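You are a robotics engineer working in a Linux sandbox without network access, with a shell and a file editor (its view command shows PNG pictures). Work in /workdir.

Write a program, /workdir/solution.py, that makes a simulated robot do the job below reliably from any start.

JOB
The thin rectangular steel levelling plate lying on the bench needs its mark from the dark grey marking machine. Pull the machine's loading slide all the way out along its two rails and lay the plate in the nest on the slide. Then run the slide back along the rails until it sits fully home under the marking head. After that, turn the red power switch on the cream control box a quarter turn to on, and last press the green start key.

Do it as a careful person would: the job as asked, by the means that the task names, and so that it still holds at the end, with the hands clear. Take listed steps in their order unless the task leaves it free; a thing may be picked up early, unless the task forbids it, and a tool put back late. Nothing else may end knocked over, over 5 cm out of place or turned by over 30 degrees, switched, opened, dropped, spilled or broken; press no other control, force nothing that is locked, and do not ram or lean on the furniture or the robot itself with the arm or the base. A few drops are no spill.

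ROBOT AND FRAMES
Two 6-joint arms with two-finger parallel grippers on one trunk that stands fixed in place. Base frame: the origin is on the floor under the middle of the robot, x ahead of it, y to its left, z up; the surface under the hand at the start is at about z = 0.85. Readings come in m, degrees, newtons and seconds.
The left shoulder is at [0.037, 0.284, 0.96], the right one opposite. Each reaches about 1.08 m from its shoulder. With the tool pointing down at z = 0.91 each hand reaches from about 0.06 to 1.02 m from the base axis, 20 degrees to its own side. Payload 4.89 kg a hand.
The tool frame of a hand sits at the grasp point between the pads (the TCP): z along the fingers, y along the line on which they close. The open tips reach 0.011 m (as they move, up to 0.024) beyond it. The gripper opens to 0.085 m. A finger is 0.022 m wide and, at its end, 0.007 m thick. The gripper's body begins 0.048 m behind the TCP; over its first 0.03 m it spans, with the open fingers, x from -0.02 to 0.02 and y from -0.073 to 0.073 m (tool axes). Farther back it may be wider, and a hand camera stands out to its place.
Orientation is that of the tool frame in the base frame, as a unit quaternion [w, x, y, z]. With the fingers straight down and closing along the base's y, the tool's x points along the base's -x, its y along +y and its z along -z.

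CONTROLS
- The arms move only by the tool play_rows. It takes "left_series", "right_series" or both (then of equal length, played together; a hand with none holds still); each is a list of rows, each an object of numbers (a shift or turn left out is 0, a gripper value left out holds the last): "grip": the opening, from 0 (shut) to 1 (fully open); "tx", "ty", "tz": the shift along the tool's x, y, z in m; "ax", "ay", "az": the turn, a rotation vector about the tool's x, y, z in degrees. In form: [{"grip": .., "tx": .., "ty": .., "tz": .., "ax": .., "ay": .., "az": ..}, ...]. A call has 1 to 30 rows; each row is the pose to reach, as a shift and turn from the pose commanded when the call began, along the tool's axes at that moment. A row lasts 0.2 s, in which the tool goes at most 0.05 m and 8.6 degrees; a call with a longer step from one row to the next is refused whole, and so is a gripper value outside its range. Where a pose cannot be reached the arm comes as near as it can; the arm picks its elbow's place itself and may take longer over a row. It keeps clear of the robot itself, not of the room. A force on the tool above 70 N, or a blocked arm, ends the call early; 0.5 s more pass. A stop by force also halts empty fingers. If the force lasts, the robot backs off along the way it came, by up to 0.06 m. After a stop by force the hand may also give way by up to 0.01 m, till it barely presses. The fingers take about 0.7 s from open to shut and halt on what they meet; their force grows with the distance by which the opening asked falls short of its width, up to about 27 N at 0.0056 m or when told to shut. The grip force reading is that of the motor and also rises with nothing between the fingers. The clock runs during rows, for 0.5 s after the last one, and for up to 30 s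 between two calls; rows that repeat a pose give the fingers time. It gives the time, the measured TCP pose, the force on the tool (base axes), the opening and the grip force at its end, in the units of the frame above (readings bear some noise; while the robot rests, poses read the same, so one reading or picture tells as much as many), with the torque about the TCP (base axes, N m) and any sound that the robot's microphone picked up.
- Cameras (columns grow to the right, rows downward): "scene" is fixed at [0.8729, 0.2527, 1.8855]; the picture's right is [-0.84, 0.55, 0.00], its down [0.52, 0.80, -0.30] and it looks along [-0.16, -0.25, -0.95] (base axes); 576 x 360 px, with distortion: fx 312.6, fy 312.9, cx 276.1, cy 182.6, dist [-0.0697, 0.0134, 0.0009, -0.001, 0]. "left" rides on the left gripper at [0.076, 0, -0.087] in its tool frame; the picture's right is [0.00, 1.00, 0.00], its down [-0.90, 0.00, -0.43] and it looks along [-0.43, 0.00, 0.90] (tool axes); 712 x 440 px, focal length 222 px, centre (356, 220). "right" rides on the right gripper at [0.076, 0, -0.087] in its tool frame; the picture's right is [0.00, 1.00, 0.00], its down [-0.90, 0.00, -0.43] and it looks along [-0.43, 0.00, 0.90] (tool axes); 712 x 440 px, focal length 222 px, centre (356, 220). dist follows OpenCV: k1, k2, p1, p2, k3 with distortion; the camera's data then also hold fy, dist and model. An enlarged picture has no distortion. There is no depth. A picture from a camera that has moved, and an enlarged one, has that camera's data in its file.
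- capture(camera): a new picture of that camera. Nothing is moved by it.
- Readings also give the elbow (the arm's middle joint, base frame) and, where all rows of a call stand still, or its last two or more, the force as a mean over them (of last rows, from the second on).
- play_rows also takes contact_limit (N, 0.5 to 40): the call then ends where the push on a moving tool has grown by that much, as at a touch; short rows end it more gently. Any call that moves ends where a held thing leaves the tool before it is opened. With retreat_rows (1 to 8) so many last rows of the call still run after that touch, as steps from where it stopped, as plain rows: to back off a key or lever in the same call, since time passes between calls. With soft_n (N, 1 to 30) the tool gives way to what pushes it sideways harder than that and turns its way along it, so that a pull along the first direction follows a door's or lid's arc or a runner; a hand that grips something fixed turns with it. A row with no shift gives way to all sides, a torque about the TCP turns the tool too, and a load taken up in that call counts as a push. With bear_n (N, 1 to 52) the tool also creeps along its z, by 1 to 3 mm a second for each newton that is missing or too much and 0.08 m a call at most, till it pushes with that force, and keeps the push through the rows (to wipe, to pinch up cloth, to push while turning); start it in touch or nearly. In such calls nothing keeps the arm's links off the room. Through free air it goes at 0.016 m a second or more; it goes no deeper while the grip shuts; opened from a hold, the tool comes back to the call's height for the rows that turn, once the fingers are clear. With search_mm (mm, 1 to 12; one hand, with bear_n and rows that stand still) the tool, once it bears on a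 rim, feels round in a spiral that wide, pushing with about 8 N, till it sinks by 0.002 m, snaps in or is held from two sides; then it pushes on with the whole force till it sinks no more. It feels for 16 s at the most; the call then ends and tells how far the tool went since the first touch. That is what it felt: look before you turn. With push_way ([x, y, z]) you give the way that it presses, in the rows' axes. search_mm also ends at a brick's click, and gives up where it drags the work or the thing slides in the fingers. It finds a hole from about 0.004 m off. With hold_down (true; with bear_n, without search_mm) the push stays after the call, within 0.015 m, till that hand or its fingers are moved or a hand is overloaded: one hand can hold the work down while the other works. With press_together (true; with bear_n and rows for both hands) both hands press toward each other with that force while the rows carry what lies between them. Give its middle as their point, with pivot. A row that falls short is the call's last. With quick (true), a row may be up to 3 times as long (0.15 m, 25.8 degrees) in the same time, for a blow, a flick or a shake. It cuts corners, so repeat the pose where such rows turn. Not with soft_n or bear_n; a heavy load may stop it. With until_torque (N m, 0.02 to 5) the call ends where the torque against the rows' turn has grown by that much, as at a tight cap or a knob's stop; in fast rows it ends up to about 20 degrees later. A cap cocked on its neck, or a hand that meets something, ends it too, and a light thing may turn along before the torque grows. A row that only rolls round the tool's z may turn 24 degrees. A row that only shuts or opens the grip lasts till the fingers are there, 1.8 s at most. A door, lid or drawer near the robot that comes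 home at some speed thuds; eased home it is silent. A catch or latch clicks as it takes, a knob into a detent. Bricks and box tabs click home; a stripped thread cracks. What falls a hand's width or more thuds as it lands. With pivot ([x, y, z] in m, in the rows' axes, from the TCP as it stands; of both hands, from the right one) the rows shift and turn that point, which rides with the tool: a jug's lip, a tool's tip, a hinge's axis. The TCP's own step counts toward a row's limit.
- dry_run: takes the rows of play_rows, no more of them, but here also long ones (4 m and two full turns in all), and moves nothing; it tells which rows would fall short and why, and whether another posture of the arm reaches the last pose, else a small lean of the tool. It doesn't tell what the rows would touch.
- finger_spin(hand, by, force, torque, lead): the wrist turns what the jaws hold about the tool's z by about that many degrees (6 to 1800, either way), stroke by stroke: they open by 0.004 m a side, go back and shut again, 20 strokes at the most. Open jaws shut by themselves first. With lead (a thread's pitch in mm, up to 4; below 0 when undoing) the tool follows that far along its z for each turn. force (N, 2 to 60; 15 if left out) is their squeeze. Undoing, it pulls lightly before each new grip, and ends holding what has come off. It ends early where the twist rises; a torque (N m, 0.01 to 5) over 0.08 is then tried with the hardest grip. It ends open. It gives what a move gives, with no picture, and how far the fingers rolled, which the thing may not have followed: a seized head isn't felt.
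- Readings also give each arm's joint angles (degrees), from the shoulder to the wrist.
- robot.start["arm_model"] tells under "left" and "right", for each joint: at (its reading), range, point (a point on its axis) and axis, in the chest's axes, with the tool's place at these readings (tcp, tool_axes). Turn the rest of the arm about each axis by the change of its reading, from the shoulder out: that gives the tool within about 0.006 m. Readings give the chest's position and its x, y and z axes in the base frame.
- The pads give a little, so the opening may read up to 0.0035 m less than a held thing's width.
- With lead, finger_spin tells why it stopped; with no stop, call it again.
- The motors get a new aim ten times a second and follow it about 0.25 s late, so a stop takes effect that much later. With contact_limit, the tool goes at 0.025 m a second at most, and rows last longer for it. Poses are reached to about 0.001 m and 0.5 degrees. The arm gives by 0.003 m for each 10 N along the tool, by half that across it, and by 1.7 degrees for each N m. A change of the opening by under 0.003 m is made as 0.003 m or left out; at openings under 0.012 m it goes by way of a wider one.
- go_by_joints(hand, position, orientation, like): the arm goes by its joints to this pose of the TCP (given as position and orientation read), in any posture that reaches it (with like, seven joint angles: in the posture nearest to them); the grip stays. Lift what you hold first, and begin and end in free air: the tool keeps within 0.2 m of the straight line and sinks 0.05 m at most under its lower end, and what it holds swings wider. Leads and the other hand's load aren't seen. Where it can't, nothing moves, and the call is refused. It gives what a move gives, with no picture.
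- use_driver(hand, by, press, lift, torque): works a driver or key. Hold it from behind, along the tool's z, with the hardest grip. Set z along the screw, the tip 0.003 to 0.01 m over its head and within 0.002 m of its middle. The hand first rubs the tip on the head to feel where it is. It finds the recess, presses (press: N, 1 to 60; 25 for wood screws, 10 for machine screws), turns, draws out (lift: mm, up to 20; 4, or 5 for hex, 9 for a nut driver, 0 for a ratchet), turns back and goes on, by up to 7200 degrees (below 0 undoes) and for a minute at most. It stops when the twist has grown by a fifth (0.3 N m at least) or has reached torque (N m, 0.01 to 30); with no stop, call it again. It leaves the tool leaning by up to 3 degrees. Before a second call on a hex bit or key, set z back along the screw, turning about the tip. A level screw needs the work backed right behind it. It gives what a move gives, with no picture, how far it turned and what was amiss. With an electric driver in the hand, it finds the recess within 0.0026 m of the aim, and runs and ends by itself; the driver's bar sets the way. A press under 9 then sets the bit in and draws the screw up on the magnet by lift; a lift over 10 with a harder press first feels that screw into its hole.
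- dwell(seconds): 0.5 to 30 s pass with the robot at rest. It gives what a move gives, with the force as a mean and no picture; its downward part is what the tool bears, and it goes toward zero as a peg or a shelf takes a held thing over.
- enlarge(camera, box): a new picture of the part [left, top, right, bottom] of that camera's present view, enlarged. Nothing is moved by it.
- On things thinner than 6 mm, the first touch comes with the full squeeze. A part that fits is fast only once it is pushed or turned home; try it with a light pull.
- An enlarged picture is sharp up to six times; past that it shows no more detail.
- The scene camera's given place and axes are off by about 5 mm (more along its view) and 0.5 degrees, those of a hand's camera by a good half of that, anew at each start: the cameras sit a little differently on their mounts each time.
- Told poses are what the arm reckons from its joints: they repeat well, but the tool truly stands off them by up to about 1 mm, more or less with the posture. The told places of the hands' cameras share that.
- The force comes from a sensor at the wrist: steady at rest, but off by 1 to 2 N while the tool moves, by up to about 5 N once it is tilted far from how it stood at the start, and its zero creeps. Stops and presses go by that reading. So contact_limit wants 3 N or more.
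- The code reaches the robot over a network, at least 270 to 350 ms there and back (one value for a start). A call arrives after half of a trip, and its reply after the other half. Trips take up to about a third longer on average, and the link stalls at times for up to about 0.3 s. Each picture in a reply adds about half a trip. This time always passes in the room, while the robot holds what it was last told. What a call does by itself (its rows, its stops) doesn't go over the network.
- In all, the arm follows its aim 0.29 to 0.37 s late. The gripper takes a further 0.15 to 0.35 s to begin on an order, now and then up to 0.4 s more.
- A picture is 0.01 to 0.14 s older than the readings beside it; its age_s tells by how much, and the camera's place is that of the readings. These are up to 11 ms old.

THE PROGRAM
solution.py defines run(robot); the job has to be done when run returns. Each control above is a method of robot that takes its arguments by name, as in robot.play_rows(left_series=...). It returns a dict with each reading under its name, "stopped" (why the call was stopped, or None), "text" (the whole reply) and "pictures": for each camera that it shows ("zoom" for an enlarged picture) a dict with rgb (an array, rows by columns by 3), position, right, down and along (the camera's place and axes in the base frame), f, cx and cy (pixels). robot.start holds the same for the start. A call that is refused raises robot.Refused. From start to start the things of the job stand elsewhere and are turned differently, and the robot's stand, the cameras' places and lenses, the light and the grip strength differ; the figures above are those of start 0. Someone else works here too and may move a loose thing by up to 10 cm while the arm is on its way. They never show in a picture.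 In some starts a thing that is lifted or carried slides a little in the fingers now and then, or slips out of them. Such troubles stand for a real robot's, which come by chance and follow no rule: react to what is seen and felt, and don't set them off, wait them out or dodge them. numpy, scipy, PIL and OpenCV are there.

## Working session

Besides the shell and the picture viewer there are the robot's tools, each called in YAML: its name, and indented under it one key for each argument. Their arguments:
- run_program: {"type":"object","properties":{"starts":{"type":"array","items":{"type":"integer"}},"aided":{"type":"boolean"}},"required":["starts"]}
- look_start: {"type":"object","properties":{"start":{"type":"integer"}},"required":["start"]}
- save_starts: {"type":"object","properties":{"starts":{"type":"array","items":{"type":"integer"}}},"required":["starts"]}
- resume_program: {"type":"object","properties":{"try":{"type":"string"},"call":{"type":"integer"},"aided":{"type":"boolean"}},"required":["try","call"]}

Start 0 reads:
clock: 0.0
left_position: [0.5209, 0.2073, 1.1521]
left_orientation: [-0.001, 0.0, 1.0, 0.0]
left_contact_force: [0.0, 0.0, 0.0]
left_ft_torque: [0.0, 0.0, 0.0]
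left_grip_width: 0.0851
left_grip_force: 0.0
left_joint angles: [9.4, -0.3, 0.0, 88.9, 88.5, 90.0, 9.4]
left_elbow: [0.0573, 0.413, 1.385]
right_position: [0.505, -0.2442, 1.1197]
right_orientation: [0.0, 0.001, 1.0, 0.0]
right_contact_force: [0.0, 0.0, 0.0]
right_ft_torque: [0.0, 0.0, 0.0]
right_grip_width: 0.0851
right_grip_force: 0.0
right_joint angles: [5.3, -4.3, 0.0, 97.6, 93.2, 90.0, 5.4]
right_elbow: [0.0269, -0.4159, 1.384]
chest position: [0.0001, 0.0001, 0.9599]
chest axes: [[1.0, 0.0, 0.0], [0.0, 1.0, 0.0], [0.0, 0.0, 1.0]]
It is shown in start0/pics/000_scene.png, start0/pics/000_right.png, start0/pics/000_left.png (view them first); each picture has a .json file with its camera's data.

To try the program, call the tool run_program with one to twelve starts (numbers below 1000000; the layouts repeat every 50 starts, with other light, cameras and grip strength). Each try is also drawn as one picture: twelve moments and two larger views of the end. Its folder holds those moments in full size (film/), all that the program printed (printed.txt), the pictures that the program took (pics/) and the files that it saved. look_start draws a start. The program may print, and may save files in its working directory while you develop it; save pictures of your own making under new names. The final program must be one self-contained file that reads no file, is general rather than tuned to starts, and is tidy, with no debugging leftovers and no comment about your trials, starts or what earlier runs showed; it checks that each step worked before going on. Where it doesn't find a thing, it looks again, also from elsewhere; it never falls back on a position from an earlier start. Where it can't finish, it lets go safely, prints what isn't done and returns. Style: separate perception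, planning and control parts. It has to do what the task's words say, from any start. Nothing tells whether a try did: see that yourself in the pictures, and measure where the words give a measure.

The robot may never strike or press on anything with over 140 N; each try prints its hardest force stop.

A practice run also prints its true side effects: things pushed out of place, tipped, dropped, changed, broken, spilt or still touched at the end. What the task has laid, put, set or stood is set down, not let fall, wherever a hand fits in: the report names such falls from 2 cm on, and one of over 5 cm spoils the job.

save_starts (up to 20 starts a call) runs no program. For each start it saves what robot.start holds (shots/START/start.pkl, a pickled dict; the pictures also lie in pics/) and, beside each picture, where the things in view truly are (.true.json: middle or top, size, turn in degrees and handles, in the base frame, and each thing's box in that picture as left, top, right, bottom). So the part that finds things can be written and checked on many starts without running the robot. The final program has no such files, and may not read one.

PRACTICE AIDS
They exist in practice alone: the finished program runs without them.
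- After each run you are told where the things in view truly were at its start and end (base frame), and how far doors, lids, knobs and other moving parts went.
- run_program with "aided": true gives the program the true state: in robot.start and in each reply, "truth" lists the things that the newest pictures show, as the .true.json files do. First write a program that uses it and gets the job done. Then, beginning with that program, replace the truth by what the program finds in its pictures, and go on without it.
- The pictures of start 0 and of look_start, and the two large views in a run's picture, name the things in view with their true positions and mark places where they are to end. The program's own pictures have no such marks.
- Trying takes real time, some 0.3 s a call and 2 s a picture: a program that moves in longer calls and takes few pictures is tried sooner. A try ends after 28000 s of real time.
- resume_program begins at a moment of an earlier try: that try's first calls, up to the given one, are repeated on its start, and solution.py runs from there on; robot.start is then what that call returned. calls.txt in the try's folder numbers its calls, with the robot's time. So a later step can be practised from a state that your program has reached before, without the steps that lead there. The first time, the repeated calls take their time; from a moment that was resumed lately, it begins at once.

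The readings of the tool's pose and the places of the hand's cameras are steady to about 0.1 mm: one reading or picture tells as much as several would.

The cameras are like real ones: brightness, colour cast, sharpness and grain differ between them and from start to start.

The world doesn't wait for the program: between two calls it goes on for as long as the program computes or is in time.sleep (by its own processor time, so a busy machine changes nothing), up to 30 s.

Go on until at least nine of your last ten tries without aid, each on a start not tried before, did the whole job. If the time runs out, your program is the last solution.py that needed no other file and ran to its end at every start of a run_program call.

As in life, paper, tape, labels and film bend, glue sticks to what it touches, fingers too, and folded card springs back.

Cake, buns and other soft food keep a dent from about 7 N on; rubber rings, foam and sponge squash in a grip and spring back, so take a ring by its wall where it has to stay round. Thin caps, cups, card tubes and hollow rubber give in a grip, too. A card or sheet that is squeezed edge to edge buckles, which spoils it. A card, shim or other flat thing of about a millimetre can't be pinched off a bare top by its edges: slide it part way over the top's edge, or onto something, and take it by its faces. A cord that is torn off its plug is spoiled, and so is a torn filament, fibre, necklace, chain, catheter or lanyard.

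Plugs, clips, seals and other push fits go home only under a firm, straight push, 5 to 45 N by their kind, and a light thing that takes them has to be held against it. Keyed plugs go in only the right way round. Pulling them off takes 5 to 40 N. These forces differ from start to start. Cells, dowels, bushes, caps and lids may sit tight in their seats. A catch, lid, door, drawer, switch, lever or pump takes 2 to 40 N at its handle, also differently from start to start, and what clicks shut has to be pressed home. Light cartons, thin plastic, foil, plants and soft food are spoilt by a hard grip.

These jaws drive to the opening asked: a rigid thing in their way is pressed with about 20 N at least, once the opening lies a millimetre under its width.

```bash
cd /workdir; ls -laR . | head -50; for f in start0/pics/*.json; do echo $f; cat $f; echo; done; nproc; free -g; python3 -c "import sys, numpy, scipy, cv2, PIL; print(sys.version, numpy.__version__, scipy.__version__, cv2.__version__, PIL.__version__)"
```

```text
.:
total 16
drwxr-xr-x  4 agent agent 4096 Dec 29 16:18 .
drwxr-xr-x 22 root  root  4096 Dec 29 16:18 ..
drwxr-xr-x  2 agent agent 4096 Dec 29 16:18 pics
drwxr-xr-x  3 agent agent 4096 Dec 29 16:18 start0

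./pics:
total 8
drwxr-xr-x 2 agent agent 4096 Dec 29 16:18 .
drwxr-xr-x 4 agent agent 4096 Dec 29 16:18 ..

./start0:
total 12
drwxr-xr-x 3 agent agent 4096 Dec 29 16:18 .
drwxr-xr-x 4 agent agent 4096 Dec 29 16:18 ..
drwxr-xr-x 2 agent agent 4096 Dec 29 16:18 pics

./start0/pics:
total 1196
drwxr-xr-x 2 agent agent   4096 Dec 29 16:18 .
drwxr-xr-x 3 agent agent   4096 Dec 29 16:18 ..
-rw-r--r-- 1 agent agent    191 Jan  1  1970 000_left.json
-rw-r--r-- 1 agent agent 512186 Jan  1  1970 000_left.png
-rw-r--r-- 1 agent agent    196 Jan  1  1970 000_right.json
-rw-r--r-- 1 agent agent 385608 Jan  1  1970 000_right.png
-rw-r--r-- 1 agent agent    272 Jan  1  1970 000_scene.json
-rw-r--r-- 1 agent agent 295157 Jan  1  1970 000_scene.png
start0/pics/000_left.json
{"position": [0.4442, 0.2069, 1.239], "right": [0.0008, 1.0, 0.002], "down": [0.9037, -0.0016, 0.428], "along": [0.428, 0.0014, -0.9037], "f": 222.4, "cx": 356.0, "cy": 220.0, "age_s": 0.023}
start0/pics/000_right.json
{"position": [0.4292, -0.2441, 1.2072], "right": [0.0023, 1.0, 0.0026], "down": [0.9031, -0.0031, 0.4294], "along": [0.4294, 0.0014, -0.9031], "f": 222.4, "cx": 356.0, "cy": 220.0, "age_s": 0.019}
start0/pics/000_scene.json
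{"position": [0.8729, 0.2527, 1.8855], "right": [-0.8383, 0.5452, 0.0], "down": [0.5203, 0.8, -0.2989], "along": [-0.163, -0.2506, -0.9543], "f": 312.6, "cx": 276.1, "cy": 182.6, "fy": 312.9, "dist": [-0.0697, 0.0134, 0.0009, -0.001, 0], "model": "radial", "age_s": 0.058}
2
               total        used        free      shared  buff/cache   available
Mem:               3           0           3           0           0           3
Swap:              0           0           0
3.13.15 (main, Aug  5 2026, 12:25:43) [GCC 15.3.0] 2.3.5 1.16.1 4.12.0 12.3.0
```

View /workdir/start0/pics/000_scene.png

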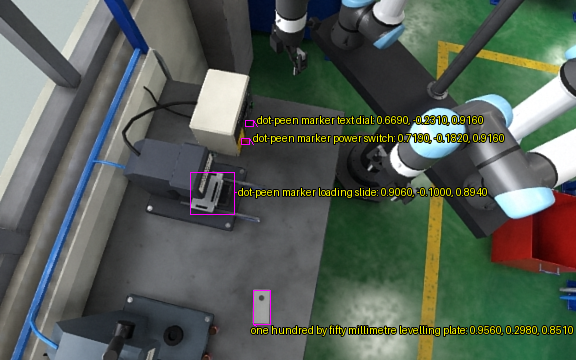

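View /workdir/start0/pics/000_right.png

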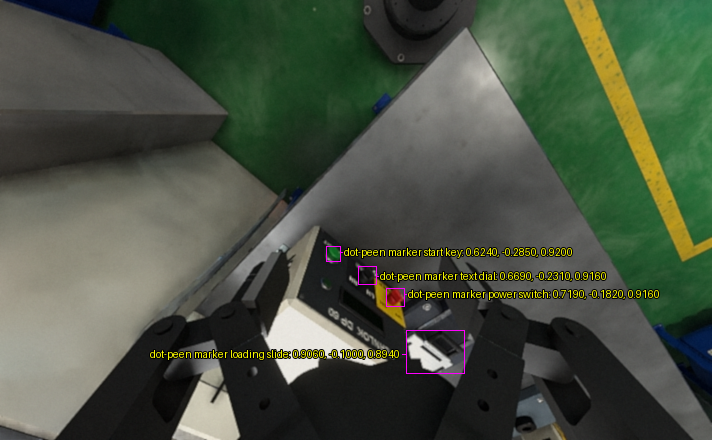

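View /workdir/start0/pics/000_left.png

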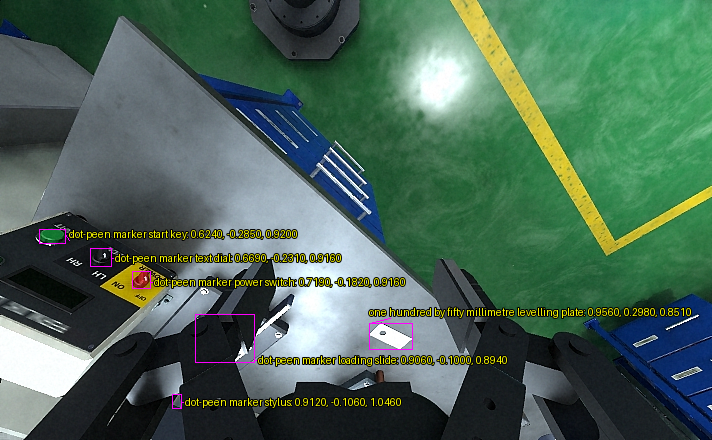

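save_starts:
  starts: [0,1,2,3,4,5,6,7,8,9,10,11,12,13,14,15,16,17,18,19]

```text
shots/0: start.pkl, pics/000_scene.true.json, pics/000_right.true.json, pics/000_left.true.json
shots/1: start.pkl, pics/000_scene.true.json, pics/000_right.true.json, pics/000_left.true.json
shots/2: start.pkl, pics/000_scene.true.json, pics/000_right.true.json, pics/000_left.true.json
shots/3: start.pkl, pics/000_scene.true.json, pics/000_right.true.json, pics/000_left.true.json
shots/4: start.pkl, pics/000_scene.true.json, pics/000_right.true.json, pics/000_left.true.json
shots/5: start.pkl, pics/000_scene.true.json, pics/000_right.true.json, pics/000_left.true.json
shots/6: start.pkl, pics/000_scene.true.json, pics/000_right.true.json, pics/000_left.true.json
shots/7: start.pkl, pics/000_scene.true.json, pics/000_right.true.json, pics/000_left.true.json
shots/8: start.pkl, pics/000_scene.true.json, pics/000_right.true.json, pics/000_left.true.json
shots/9: start.pkl, pics/000_scene.true.json, pics/000_right.true.json, pics/000_left.true.json
shots/10: start.pkl, pics/000_scene.true.json, pics/000_right.true.json, pics/000_left.true.json
shots/11: start.pkl, pics/000_scene.true.json, pics/000_right.true.json, pics/000_left.true.json
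shots/12: start.pkl, pics/000_scene.true.json, pics/000_right.true.json, pics/000_left.true.json
shots/13: start.pkl, pics/000_scene.true.json, pics/000_right.true.json, pics/000_left.true.json
shots/14: start.pkl, pics/000_scene.true.json, pics/000_right.true.json, pics/000_left.true.json
shots/15: start.pkl, pics/000_scene.true.json, pics/000_right.true.json, pics/000_left.true.json
shots/16: start.pkl, pics/000_scene.true.json, pics/000_right.true.json, pics/000_left.true.json
shots/17: start.pkl, pics/000_scene.true.json, pics/000_right.true.json, pics/000_left.true.json
shots/18: start.pkl, pics/000_scene.true.json, pics/000_right.true.json, pics/000_left.true.json
shots/19: start.pkl, pics/000_scene.true.json, pics/000_right.true.json, pics/000_left.true.json
```

```bash
cd /workdir; ls shots/0 shots/0/pics; for f in shots/0/pics/*.true.json; do echo $f; cat $f; echo; done; python3 -c "
import pickle, pprint
d=pickle.load(open('shots/0/start.pkl','rb'))
for k,v in d.items():
    if k=='pictures':
        for c,p in v.items(): print(c,{a:(b if a!='rgb' else b.shape) for a,b in p.items()})
    else: print(k, v)
"
```

```text
shots/0:
pics
start.pkl

shots/0/pics:
000_left.json
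000_left.png
000_left.true.json
000_right.json
000_right.png
000_right.true.json
000_scene.json
000_scene.png
000_scene.true.json
shots/0/pics/000_left.true.json
{"time_s": 0.0, "things": [{"name": "dot-peen marker loading slide", "centre": [0.906, -0.1, 0.894], "handles": [[0.856, -0.05, 0.9]], "moves": "slides", "axis": [-0.71, 0.71, 0.0], "now": 0.0, "shut_open": [0.0, 0.17], "box": [195, 314, 254, 362]}, {"name": "one hundred by fifty millimetre levelling plate", "centre": [0.956, 0.298, 0.851], "size": [0.1, 0.05, 0.003], "yaw": -124.0, "tilt": 0, "foot_top_z": [0.85, 0.853], "box": [369, 323, 412, 349]}, {"name": "dot-peen marker power switch", "centre": [0.719, -0.182, 0.916], "handles": [[0.716, -0.179, 0.916]], "moves": "turns", "axis": [0.71, -0.71, 0.0], "pivot": [0.728, -0.19, 0.916], "now": 0.0, "shut_open": [0.0, 90.0], "box": [132, 271, 150, 288]}, {"name": "dot-peen marker start key", "centre": [0.624, -0.285, 0.92], "handles": [[0.62, -0.281, 0.92]], "moves": "slides", "axis": [0.71, -0.71, 0.0], "now": -0.0, "shut_open": [0.0, 0.005], "box": [39, 229, 65, 243]}, {"name": "dot-peen marker text dial", "centre": [0.669, -0.231, 0.916], "handles": [[0.667, -0.228, 0.916]], "moves": "turns", "axis": [0.71, -0.71, 0.0], "pivot": [0.678, -0.24, 0.916], "now": -0.0, "shut_open": [0.0, 90.0], "box": [90, 248, 111, 266]}, {"name": "dot-peen marker stylus", "centre": [0.912, -0.106, 1.046], "moves": "slides", "axis": [0.0, 0.0, -1.0], "now": 0.0, "shut_open": [0.0, 0.047], "box": [172, 394, 181, 408]}]}
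shots/0/pics/000_right.true.json
{"time_s": 0.0, "things": [{"name": "dot-peen marker loading slide", "centre": [0.906, -0.1, 0.894], "handles": [[0.856, -0.05, 0.9]], "moves": "slides", "axis": [-0.71, 0.71, 0.0], "now": 0.0, "shut_open": [0.0, 0.17], "box": [406, 330, 464, 373]}, {"name": "one hundred by fifty millimetre levelling plate", "centre": [0.956, 0.298, 0.851], "size": [0.1, 0.05, 0.003], "yaw": -124.0, "tilt": 0, "foot_top_z": [0.85, 0.853]}, {"name": "dot-peen marker power switch", "centre": [0.719, -0.182, 0.916], "handles": [[0.716, -0.179, 0.916]], "moves": "turns", "axis": [0.71, -0.71, 0.0], "pivot": [0.728, -0.19, 0.916], "now": 0.0, "shut_open": [0.0, 90.0], "box": [386, 288, 404, 306]}, {"name": "dot-peen marker start key", "centre": [0.624, -0.285, 0.92], "handles": [[0.62, -0.281, 0.92]], "moves": "slides", "axis": [0.71, -0.71, 0.0], "now": -0.0, "shut_open": [0.0, 0.005], "box": [326, 246, 340, 261]}, {"name": "dot-peen marker text dial", "centre": [0.669, -0.231, 0.916], "handles": [[0.667, -0.228, 0.916]], "moves": "turns", "axis": [0.71, -0.71, 0.0], "pivot": [0.678, -0.24, 0.916], "now": -0.0, "shut_open": [0.0, 90.0], "box": [358, 266, 376, 284]}, {"name": "dot-peen marker stylus", "centre": [0.912, -0.106, 1.046], "moves": "slides", "axis": [0.0, 0.0, -1.0], "now": 0.0, "shut_open": [0.0, 0.047]}]}
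shots/0/pics/000_scene.true.json
{"time_s": 0.0, "things": [{"name": "dot-peen marker loading slide", "centre": [0.906, -0.1, 0.894], "handles": [[0.856, -0.05, 0.9]], "moves": "slides", "axis": [-0.71, 0.71, 0.0], "now": 0.0, "shut_open": [0.0, 0.17], "box": [190, 172, 234, 214]}, {"name": "one hundred by fifty millimetre levelling plate", "centre": [0.956, 0.298, 0.851], "size": [0.1, 0.05, 0.003], "yaw": -124.0, "tilt": 0, "foot_top_z": [0.85, 0.853], "box": [253, 290, 270, 324]}, {"name": "dot-peen marker power switch", "centre": [0.719, -0.182, 0.916], "handles": [[0.716, -0.179, 0.916]], "moves": "turns", "axis": [0.71, -0.71, 0.0], "pivot": [0.728, -0.19, 0.916], "now": 0.0, "shut_open": [0.0, 90.0], "box": [241, 138, 249, 144]}, {"name": "dot-peen marker start key", "centre": [0.624, -0.285, 0.92], "handles": [[0.62, -0.281, 0.92]], "moves": "slides", "axis": [0.71, -0.71, 0.0], "now": -0.0, "shut_open": [0.0, 0.005]}, {"name": "dot-peen marker text dial", "centre": [0.669, -0.231, 0.916], "handles": [[0.667, -0.228, 0.916]], "moves": "turns", "axis": [0.71, -0.71, 0.0], "pivot": [0.678, -0.24, 0.916], "now": -0.0, "shut_open": [0.0, 90.0], "box": [245, 120, 253, 126]}, {"name": "dot-peen marker stylus", "centre": [0.912, -0.106, 1.046], "moves": "slides", "axis": [0.0, 0.0, -1.0], "now": 0.0, "shut_open": [0.0, 0.047]}]}
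stopped None
text clock: 0.0
left_position: [0.5209, 0.2073, 1.1521]
left_orientation: [-0.001, 0.0, 1.0, 0.0]
left_contact_force: [0.0, 0.0, 0.0]
left_ft_torque: [0.0, 0.0, 0.0]
left_grip_width: 0.0851
left_grip_force: 0.0
left_joint angles: [9.4, -0.3, 0.0, 88.9, 88.5, 90.0, 9.4]
left_elbow: [0.0573, 0.413, 1.385]
right_position: [0.505, -0.2442, 1.1197]
right_orientation: [0.0, 0.001, 1.0, 0.0]
right_contact_force: [0.0, 0.0, 0.0]
right_ft_torque: [0.0, 0.0, 0.0]
right_grip_width: 0.0851
right_grip_force: 0.0
right_joint angles: [5.3, -4.3, 0.0, 97.6, 93.2, 90.0, 5.4]
right_elbow: [0.0269, -0.4159, 1.384]
chest position: [0.0001, 0.0001, 0.9599]
chest axes: [[1.0, 0.0, 0.0], [0.0, 1.0, 0.0], [0.0, 0.0, 1.0]]
clock 0.0
left_position [0.5209, 0.2073, 1.1521]
left_orientation [-0.001, 0.0, 1.0, 0.0]
left_contact_force [0.0, 0.0, 0.0]
left_ft_torque [0.0, 0.0, 0.0]
left_grip_width 0.0851
left_grip_force 0.0
left_joint angles [9.4, -0.3, 0.0, 88.9, 88.5, 90.0, 9.4]
left_elbow [0.0573, 0.413, 1.385]
right_position [0.505, -0.2442, 1.1197]
right_orientation [0.0, 0.001, 1.0, 0.0]
right_contact_force [0.0, 0.0, 0.0]
right_ft_torque [0.0, 0.0, 0.0]
right_grip_width 0.0851
right_grip_force 0.0
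right_joint angles [5.3, -4.3, 0.0, 97.6, 93.2, 90.0, 5.4]
right_elbow [0.0269, -0.4159, 1.384]
chest position [0.0001, 0.0001, 0.9599]
chest axes [[1.0, 0.0, 0.0], [0.0, 1.0, 0.0], [0.0, 0.0, 1.0]]
scene {'position': array([0.8729, 0.2527, 1.8855]), 'right': array([-0.8383,  0.5452,  0.    ]), 'down': array([ 0.5203,  0.8   , -0.2989]), 'along': array([-0.163 , -0.2506, -0.9543]), 'f': 312.6, 'cx': 276.1, 'cy': 182.6, 'fy': 312.9, 'dist': array([-0.0697,  0.0134,  0.0009, -0.001 ,  0.    ]), 'model': 'radial', 'age_s': 0.058, 'rgb': (360, 576, 3)}
right {'position': array([ 0.4292, -0.2441,  1.2072]), 'right': array([0.0023, 1.    , 0.0026]), 'down': array([ 0.9031, -0.0031,  0.4294]), 'along': array([ 0.4294,  0.0014, -0.9031]), 'f': 222.4, 'cx': 356.0, 'cy': 220.0, 'age_s': 0.019, 'rgb': (440, 712, 3)}
left {'position': array([0.4442, 0.2069, 1.239 ]), 'right': array([8.e-04, 1.e+00, 2.e-03]), 'down': array([ 0.9037, -0.0016,  0.428 ]), 'along': array([ 0.428 ,  0.0014, -0.9037]), 'f': 222.4, 'cx': 356.0, 'cy': 220.0, 'age_s': 0.023, 'rgb': (440, 712, 3)}
arm_model {'left': {'at': [9.44, -0.27, 0.0, 88.9, 88.52, 89.97, 9.44], 'range': [[-170.0, 170.0], [-95.0, 112.0], [0.0, 0.0], [2.0, 164.0], [-66.0, 273.0], [-170.0, 170.0], [-175.0, 175.0]], 'point': [[0.06, 0.42, 0.0], [0.0374, 0.2839, 0.0], [0.0374, 0.2839, 0.0], [0.0569, 0.4134, 0.425], [0.4434, 0.3491, 0.4344], [0.4226, 0.2238, 0.4344], [0.521, 0.2074, 0.3342]], 'axis': [[0.0, 0.0, -1.0], [0.1641, 0.9864, 0.0], [0.0, 0.0, 0.0], [0.1641, 0.9864, 0.0], [-0.1641, -0.9864, 0.0], [0.9864, -0.1641, -0.0019], [0.002, 0.0002, 1.0]], 'slides': [False, False, False, False, False, False, False], 'tcp': [0.5208, 0.2074, 0.1921], 'tool_axes': [[-1.0, 0.0001, 0.002], [0.0001, 1.0, -0.0002], [-0.002, -0.0002, -1.0]]}, 'right':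 {'at': [5.28, -4.33, 0.0, 97.55, 93.19, 89.99, 5.36], 'range': [[-170.0, 170.0], [-95.0, 112.0], [0.0, 0.0], [2.0, 164.0], [-66.0, 273.0], [-170.0, 170.0], [-175.0, 175.0]], 'point': [[0.06, -0.42, 0.0], [0.0473, -0.2826, 0.0], [0.0473, -0.2826, 0.0], [0.0274, -0.416, 0.4238], [0.4171, -0.38, 0.4018], [0.4054, -0.2535, 0.4018], [0.5049, -0.2443, 0.3017]], 'axis': [[0.0, 0.0, 1.0], [-0.0919, 0.9958, 0.0], [0.0, 0.0, 0.0], [-0.0919, 0.9958, 0.0], [0.0919, -0.9958, 0.0], [-0.9958, -0.0919, 0.0005], [-0.0005, 0.0002, -1.0]], 'slides': [False, False, False, False, False, False, False], 'tcp': [0.5049, -0.2443, 0.1597], 'tool_axes': [[-1.0, 0.0016, 0.0005], [0.0016, 1.0, 0.0002], [-0.0005, 0.0002, -1.0]]}}
```

```bash
cd /workdir; mkdir -p dev; cat > dev/mont.py <<'E'
import sys, cv2, numpy as np
def montage(files, cols, out, scale=1.0, labels=None):
    ims=[cv2.imread(f) if isinstance(f,str) else f for f in files]
    h=max(i.shape[0] for i in ims); w=max(i.shape[1] for i in ims)
    rows=(len(ims)+cols-1)//cols
    M=np.zeros((rows*h,cols*w,3),np.uint8)
    for k,i in enumerate(ims):
        i=i.copy()
        if labels: cv2.putText(i,str(labels[k]),(5,25),0,0.8,(0,255,255),2)
        M[(k//cols)*h:(k//cols)*h+i.shape[0],(k%cols)*w:(k%cols)*w+i.shape[1]]=i
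    if scale!=1: M=cv2.resize(M,None,fx=scale,fy=scale,interpolation=cv2.INTER_AREA if scale<1 else cv2.INTER_CUBIC)
    cv2.imwrite(out,M)
if __name__=='__main__':
    montage(sys.argv[4:],int(sys.argv[2]),sys.argv[1],float(sys.argv[3]))
E
python3 -c "
import sys; sys.path.insert(0,'dev')
from mont import *
montage([f'shots/{i}/pics/000_scene.png' for i in range(0,12)],3,'dev/m1.png',labels=list(range(12)))
montage([f'shots/{i}/pics/000_scene.png' for i in range(12,20)],3,'dev/m2.png',labels=list(range(12,20)))
"
```

```text
(no output)
```

View /workdir/dev/m1.png

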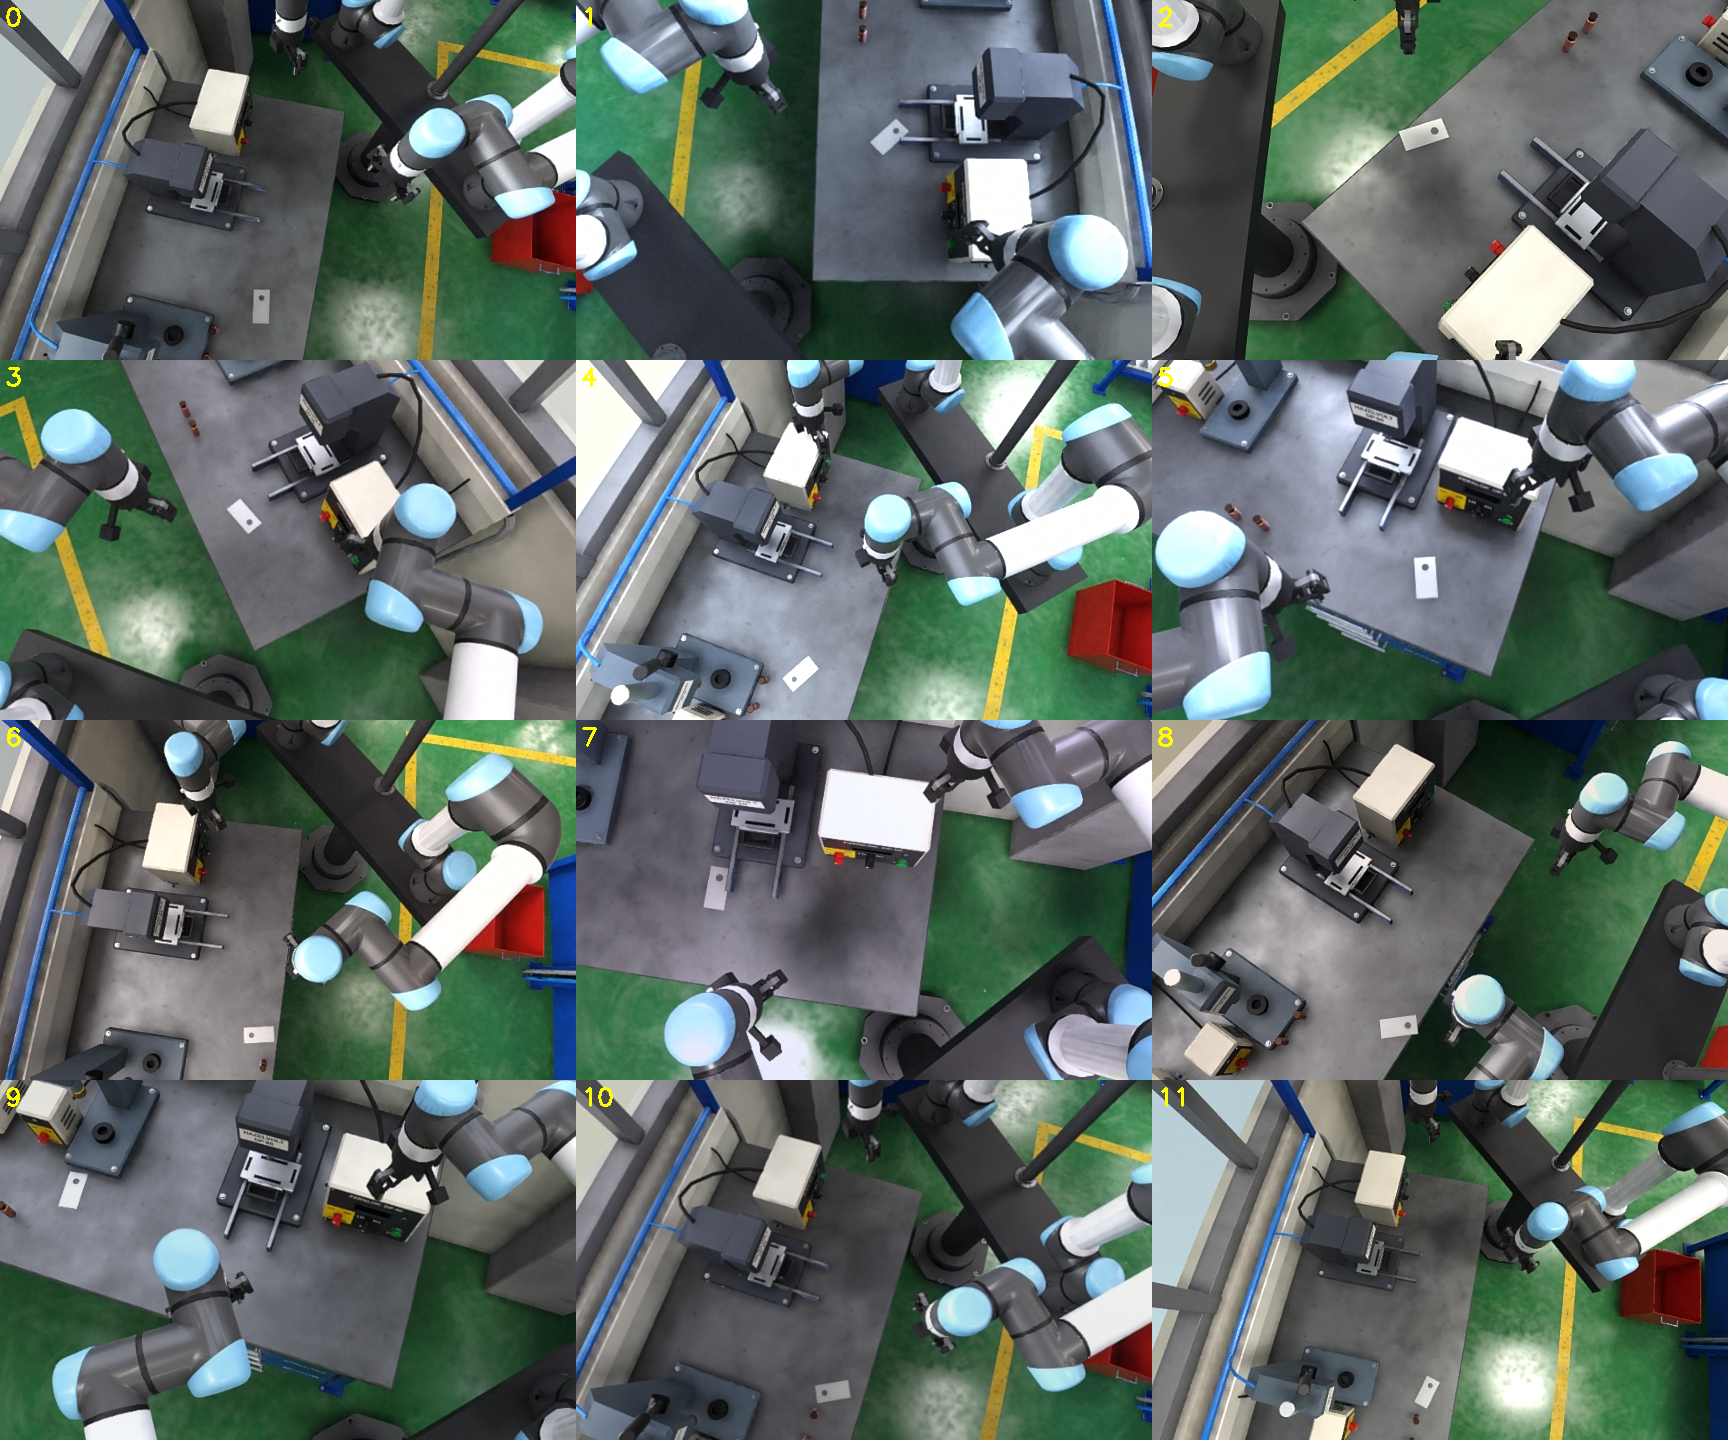

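View /workdir/dev/m2.png

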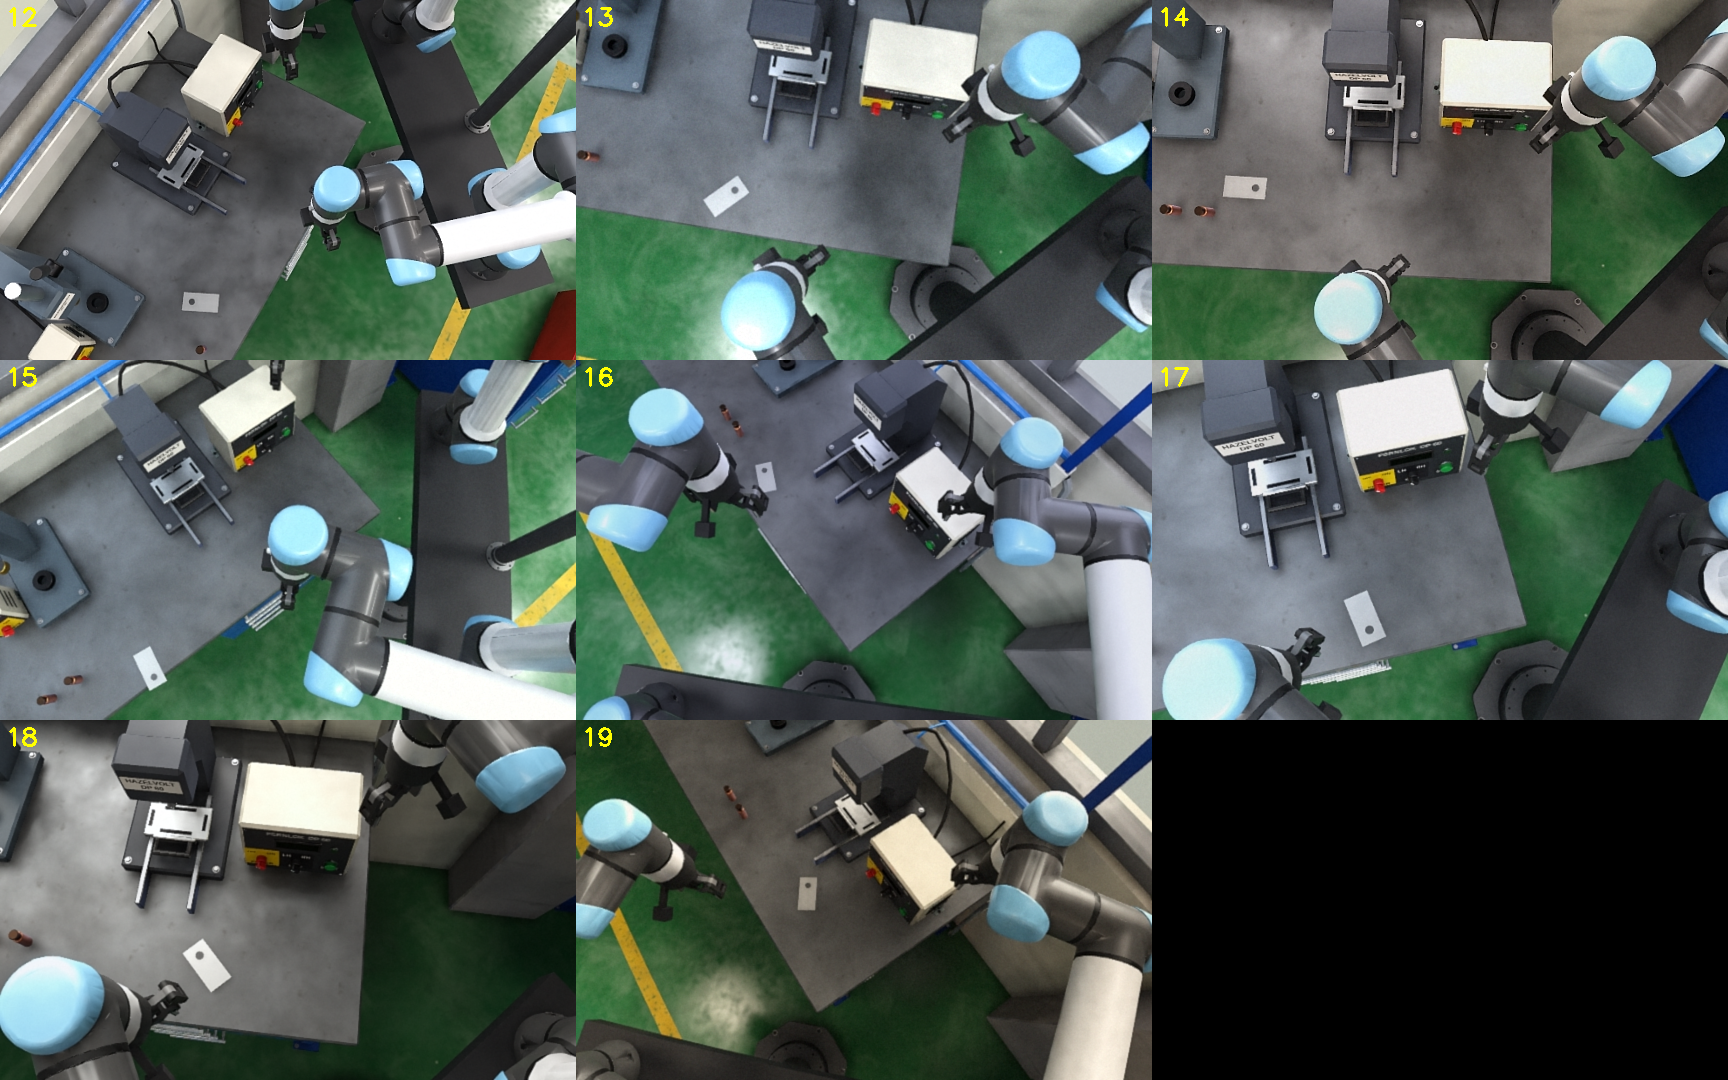

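save_starts:
  starts: [20,21,22,23,24,25,26,27,28,29]

```text
shots/20: start.pkl, pics/000_scene.true.json, pics/000_right.true.json, pics/000_left.true.json
shots/21: start.pkl, pics/000_scene.true.json, pics/000_right.true.json, pics/000_left.true.json
shots/22: start.pkl, pics/000_scene.true.json, pics/000_right.true.json, pics/000_left.true.json
shots/23: start.pkl, pics/000_scene.true.json, pics/000_right.true.json, pics/000_left.true.json
shots/24: start.pkl, pics/000_scene.true.json, pics/000_right.true.json, pics/000_left.true.json
shots/25: start.pkl, pics/000_scene.true.json, pics/000_right.true.json, pics/000_left.true.json
shots/26: start.pkl, pics/000_scene.true.json, pics/000_right.true.json, pics/000_left.true.json
shots/27: start.pkl, pics/000_scene.true.json, pics/000_right.true.json, pics/000_left.true.json
shots/28: start.pkl, pics/000_scene.true.json, pics/000_right.true.json, pics/000_left.true.json
shots/29: start.pkl, pics/000_scene.true.json, pics/000_right.true.json, pics/000_left.true.json
```

```bash
cd /workdir; cat > dev/truth.py <<'E'
import json, pickle, numpy as np, glob, os
def truth(i):
    T={}
    for c in ('scene','left','right'):
        for t in json.load(open(f'/workdir/shots/{i}/pics/000_{c}.true.json'))['things']:
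            T.setdefault(t['name'],t)
    return T
def start(i): return pickle.load(open(f'/workdir/shots/{i}/start.pkl','rb'))
def avail(): return sorted(int(os.path.basename(p)) for p in glob.glob('/workdir/shots/*'))
if __name__=='__main__':
    names=set()
    for i in avail():
        T=truth(i); names|=set(T)
        s=T['dot-peen marker loading slide']; p=[v for k,v in T.items() if 'plate' in k][0]
        sw=T['dot-peen marker power switch']; k=T['dot-peen marker start key']; d=T['dot-peen marker text dial']
        a=np.array(s['axis']); a/=np.linalg.norm(a); 
        h=np.array(s['handles'][0])-s['centre']
        b=np.array([-a[1],a[0],0]); c=np.array(s['centre'])
        L=lambda q: np.round([(np.array(q)-c)@a,(np.array(q)-c)@b,q[2]],3)
        st=start(i)
        print(i,s['centre'],'yaw %.1f'%np.degrees(np.arctan2(a[1],a[0])),s['shut_open'],s['now'],'plate',p['centre'],L(p['centre']),p['size'],p['yaw'],'sw',L(sw['centre']),sw['now'],sw['shut_open'],'key',L(k['centre']),'dial',d['now'], 'h',L(s['handles'][0]))
    print(names)
    for i in avail():
        st=start(i); print(i,st['left_position'],st['right_position'],st['chest position'],st['pictures']['scene']['position'],st['pictures']['scene']['f'],st['pictures']['left']['f'],st['pictures']['left']['rgb'].shape,st['pictures']['scene']['rgb'].shape, st['pictures']['scene'].get('model'), st['left_orientation'])
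E
python3 dev/truth.py
```

```text
0 [0.906, -0.1, 0.894] yaw 135.0 [0.0, 0.17] 0.0 plate [0.956, 0.298, 0.851] [ 0.246 -0.317  0.851] [0.1, 0.05, 0.003] -124.0 sw [0.074 0.19  0.916] 0.0 [0.0, 90.0] key [0.069 0.33  0.92 ] dial -0.0 h [0.071 0.    0.9  ]
1 [0.906, -0.1, 0.894] yaw 135.0 [0.0, 0.17] 0.0 plate [0.734, 0.02, 0.851] [0.206 0.037 0.851] [0.1, 0.05, 0.003] -1.0 sw [0.074 0.19  0.916] 0.0 [0.0, 90.0] key [0.069 0.33  0.92 ] dial -0.0 h [0.071 0.    0.9  ]
2 [0.871, -0.065, 0.894] yaw 135.0 [0.0, 0.17] 0.0 plate [0.544, 0.123, 0.851] [0.364 0.098 0.851] [0.1, 0.05, 0.003] 19.0 sw [0.075 0.19  0.916] 0.0 [0.0, 90.0] key [0.069 0.33  0.92 ] dial -0.0 h [0.071 0.    0.9  ]
3 [0.906, -0.1, 0.894] yaw 135.0 [0.0, 0.17] 0.0 plate [0.671, 0.042, 0.851] [0.267 0.066 0.851] [0.1, 0.05, 0.003] -122.0 sw [0.074 0.19  0.916] 0.0 [0.0, 90.0] key [0.069 0.33  0.92 ] dial -0.0 h [0.071 0.    0.9  ]
4 [0.835, -0.029, 0.894] yaw 135.0 [0.0, 0.17] 0.0 plate [0.931, 0.385, 0.851] [ 0.225 -0.361  0.851] [0.1, 0.05, 0.003] 15.0 sw [0.074 0.19  0.916] 0.0 [0.0, 90.0] key [0.068 0.33  0.92 ] dial -0.0 h [ 0.069 -0.     0.9  ]
5 [0.871, -0.065, 0.894] yaw 135.0 [0.0, 0.17] 0.0 plate [0.553, -0.03, 0.851] [0.25  0.2   0.851] [0.1, 0.05, 0.003] -19.0 sw [0.075 0.19  0.916] 0.0 [0.0, 90.0] key [0.069 0.33  0.92 ] dial -0.0 h [0.071 0.    0.9  ]
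6 [0.906, -0.029, 0.894] yaw 135.0 [0.0, 0.17] 0.0 plate [0.895, 0.441, 0.851] [ 0.34  -0.325  0.851] [0.1, 0.05, 0.003] -35.0 sw [0.074 0.19  0.916] 0.0 [0.0, 90.0] key [0.069 0.33  0.92 ] dial -0.0 h [0.07  0.001 0.9  ]
7 [0.871, -0.065, 0.894] yaw 135.0 [0.0, 0.17] 0.0 plate [0.81, 0.121, 0.851] [ 0.175 -0.088  0.851] [0.1, 0.05, 0.003] -46.0 sw [0.075 0.19  0.916] 0.0 [0.0, 90.0] key [0.069 0.33  0.92 ] dial -0.0 h [0.071 0.    0.9  ]Traceback (most recent call last):
  File "/workdir/dev/truth.py", line 15, in <module>
    sw=T['dot-peen marker power switch']; k=T['dot-peen marker start key']; d=T['dot-peen marker text dial']
                                                                              ~^^^^^^^^^^^^^^^^^^^^^^^^^^^^^
KeyError: 'dot-peen marker text dial'
```

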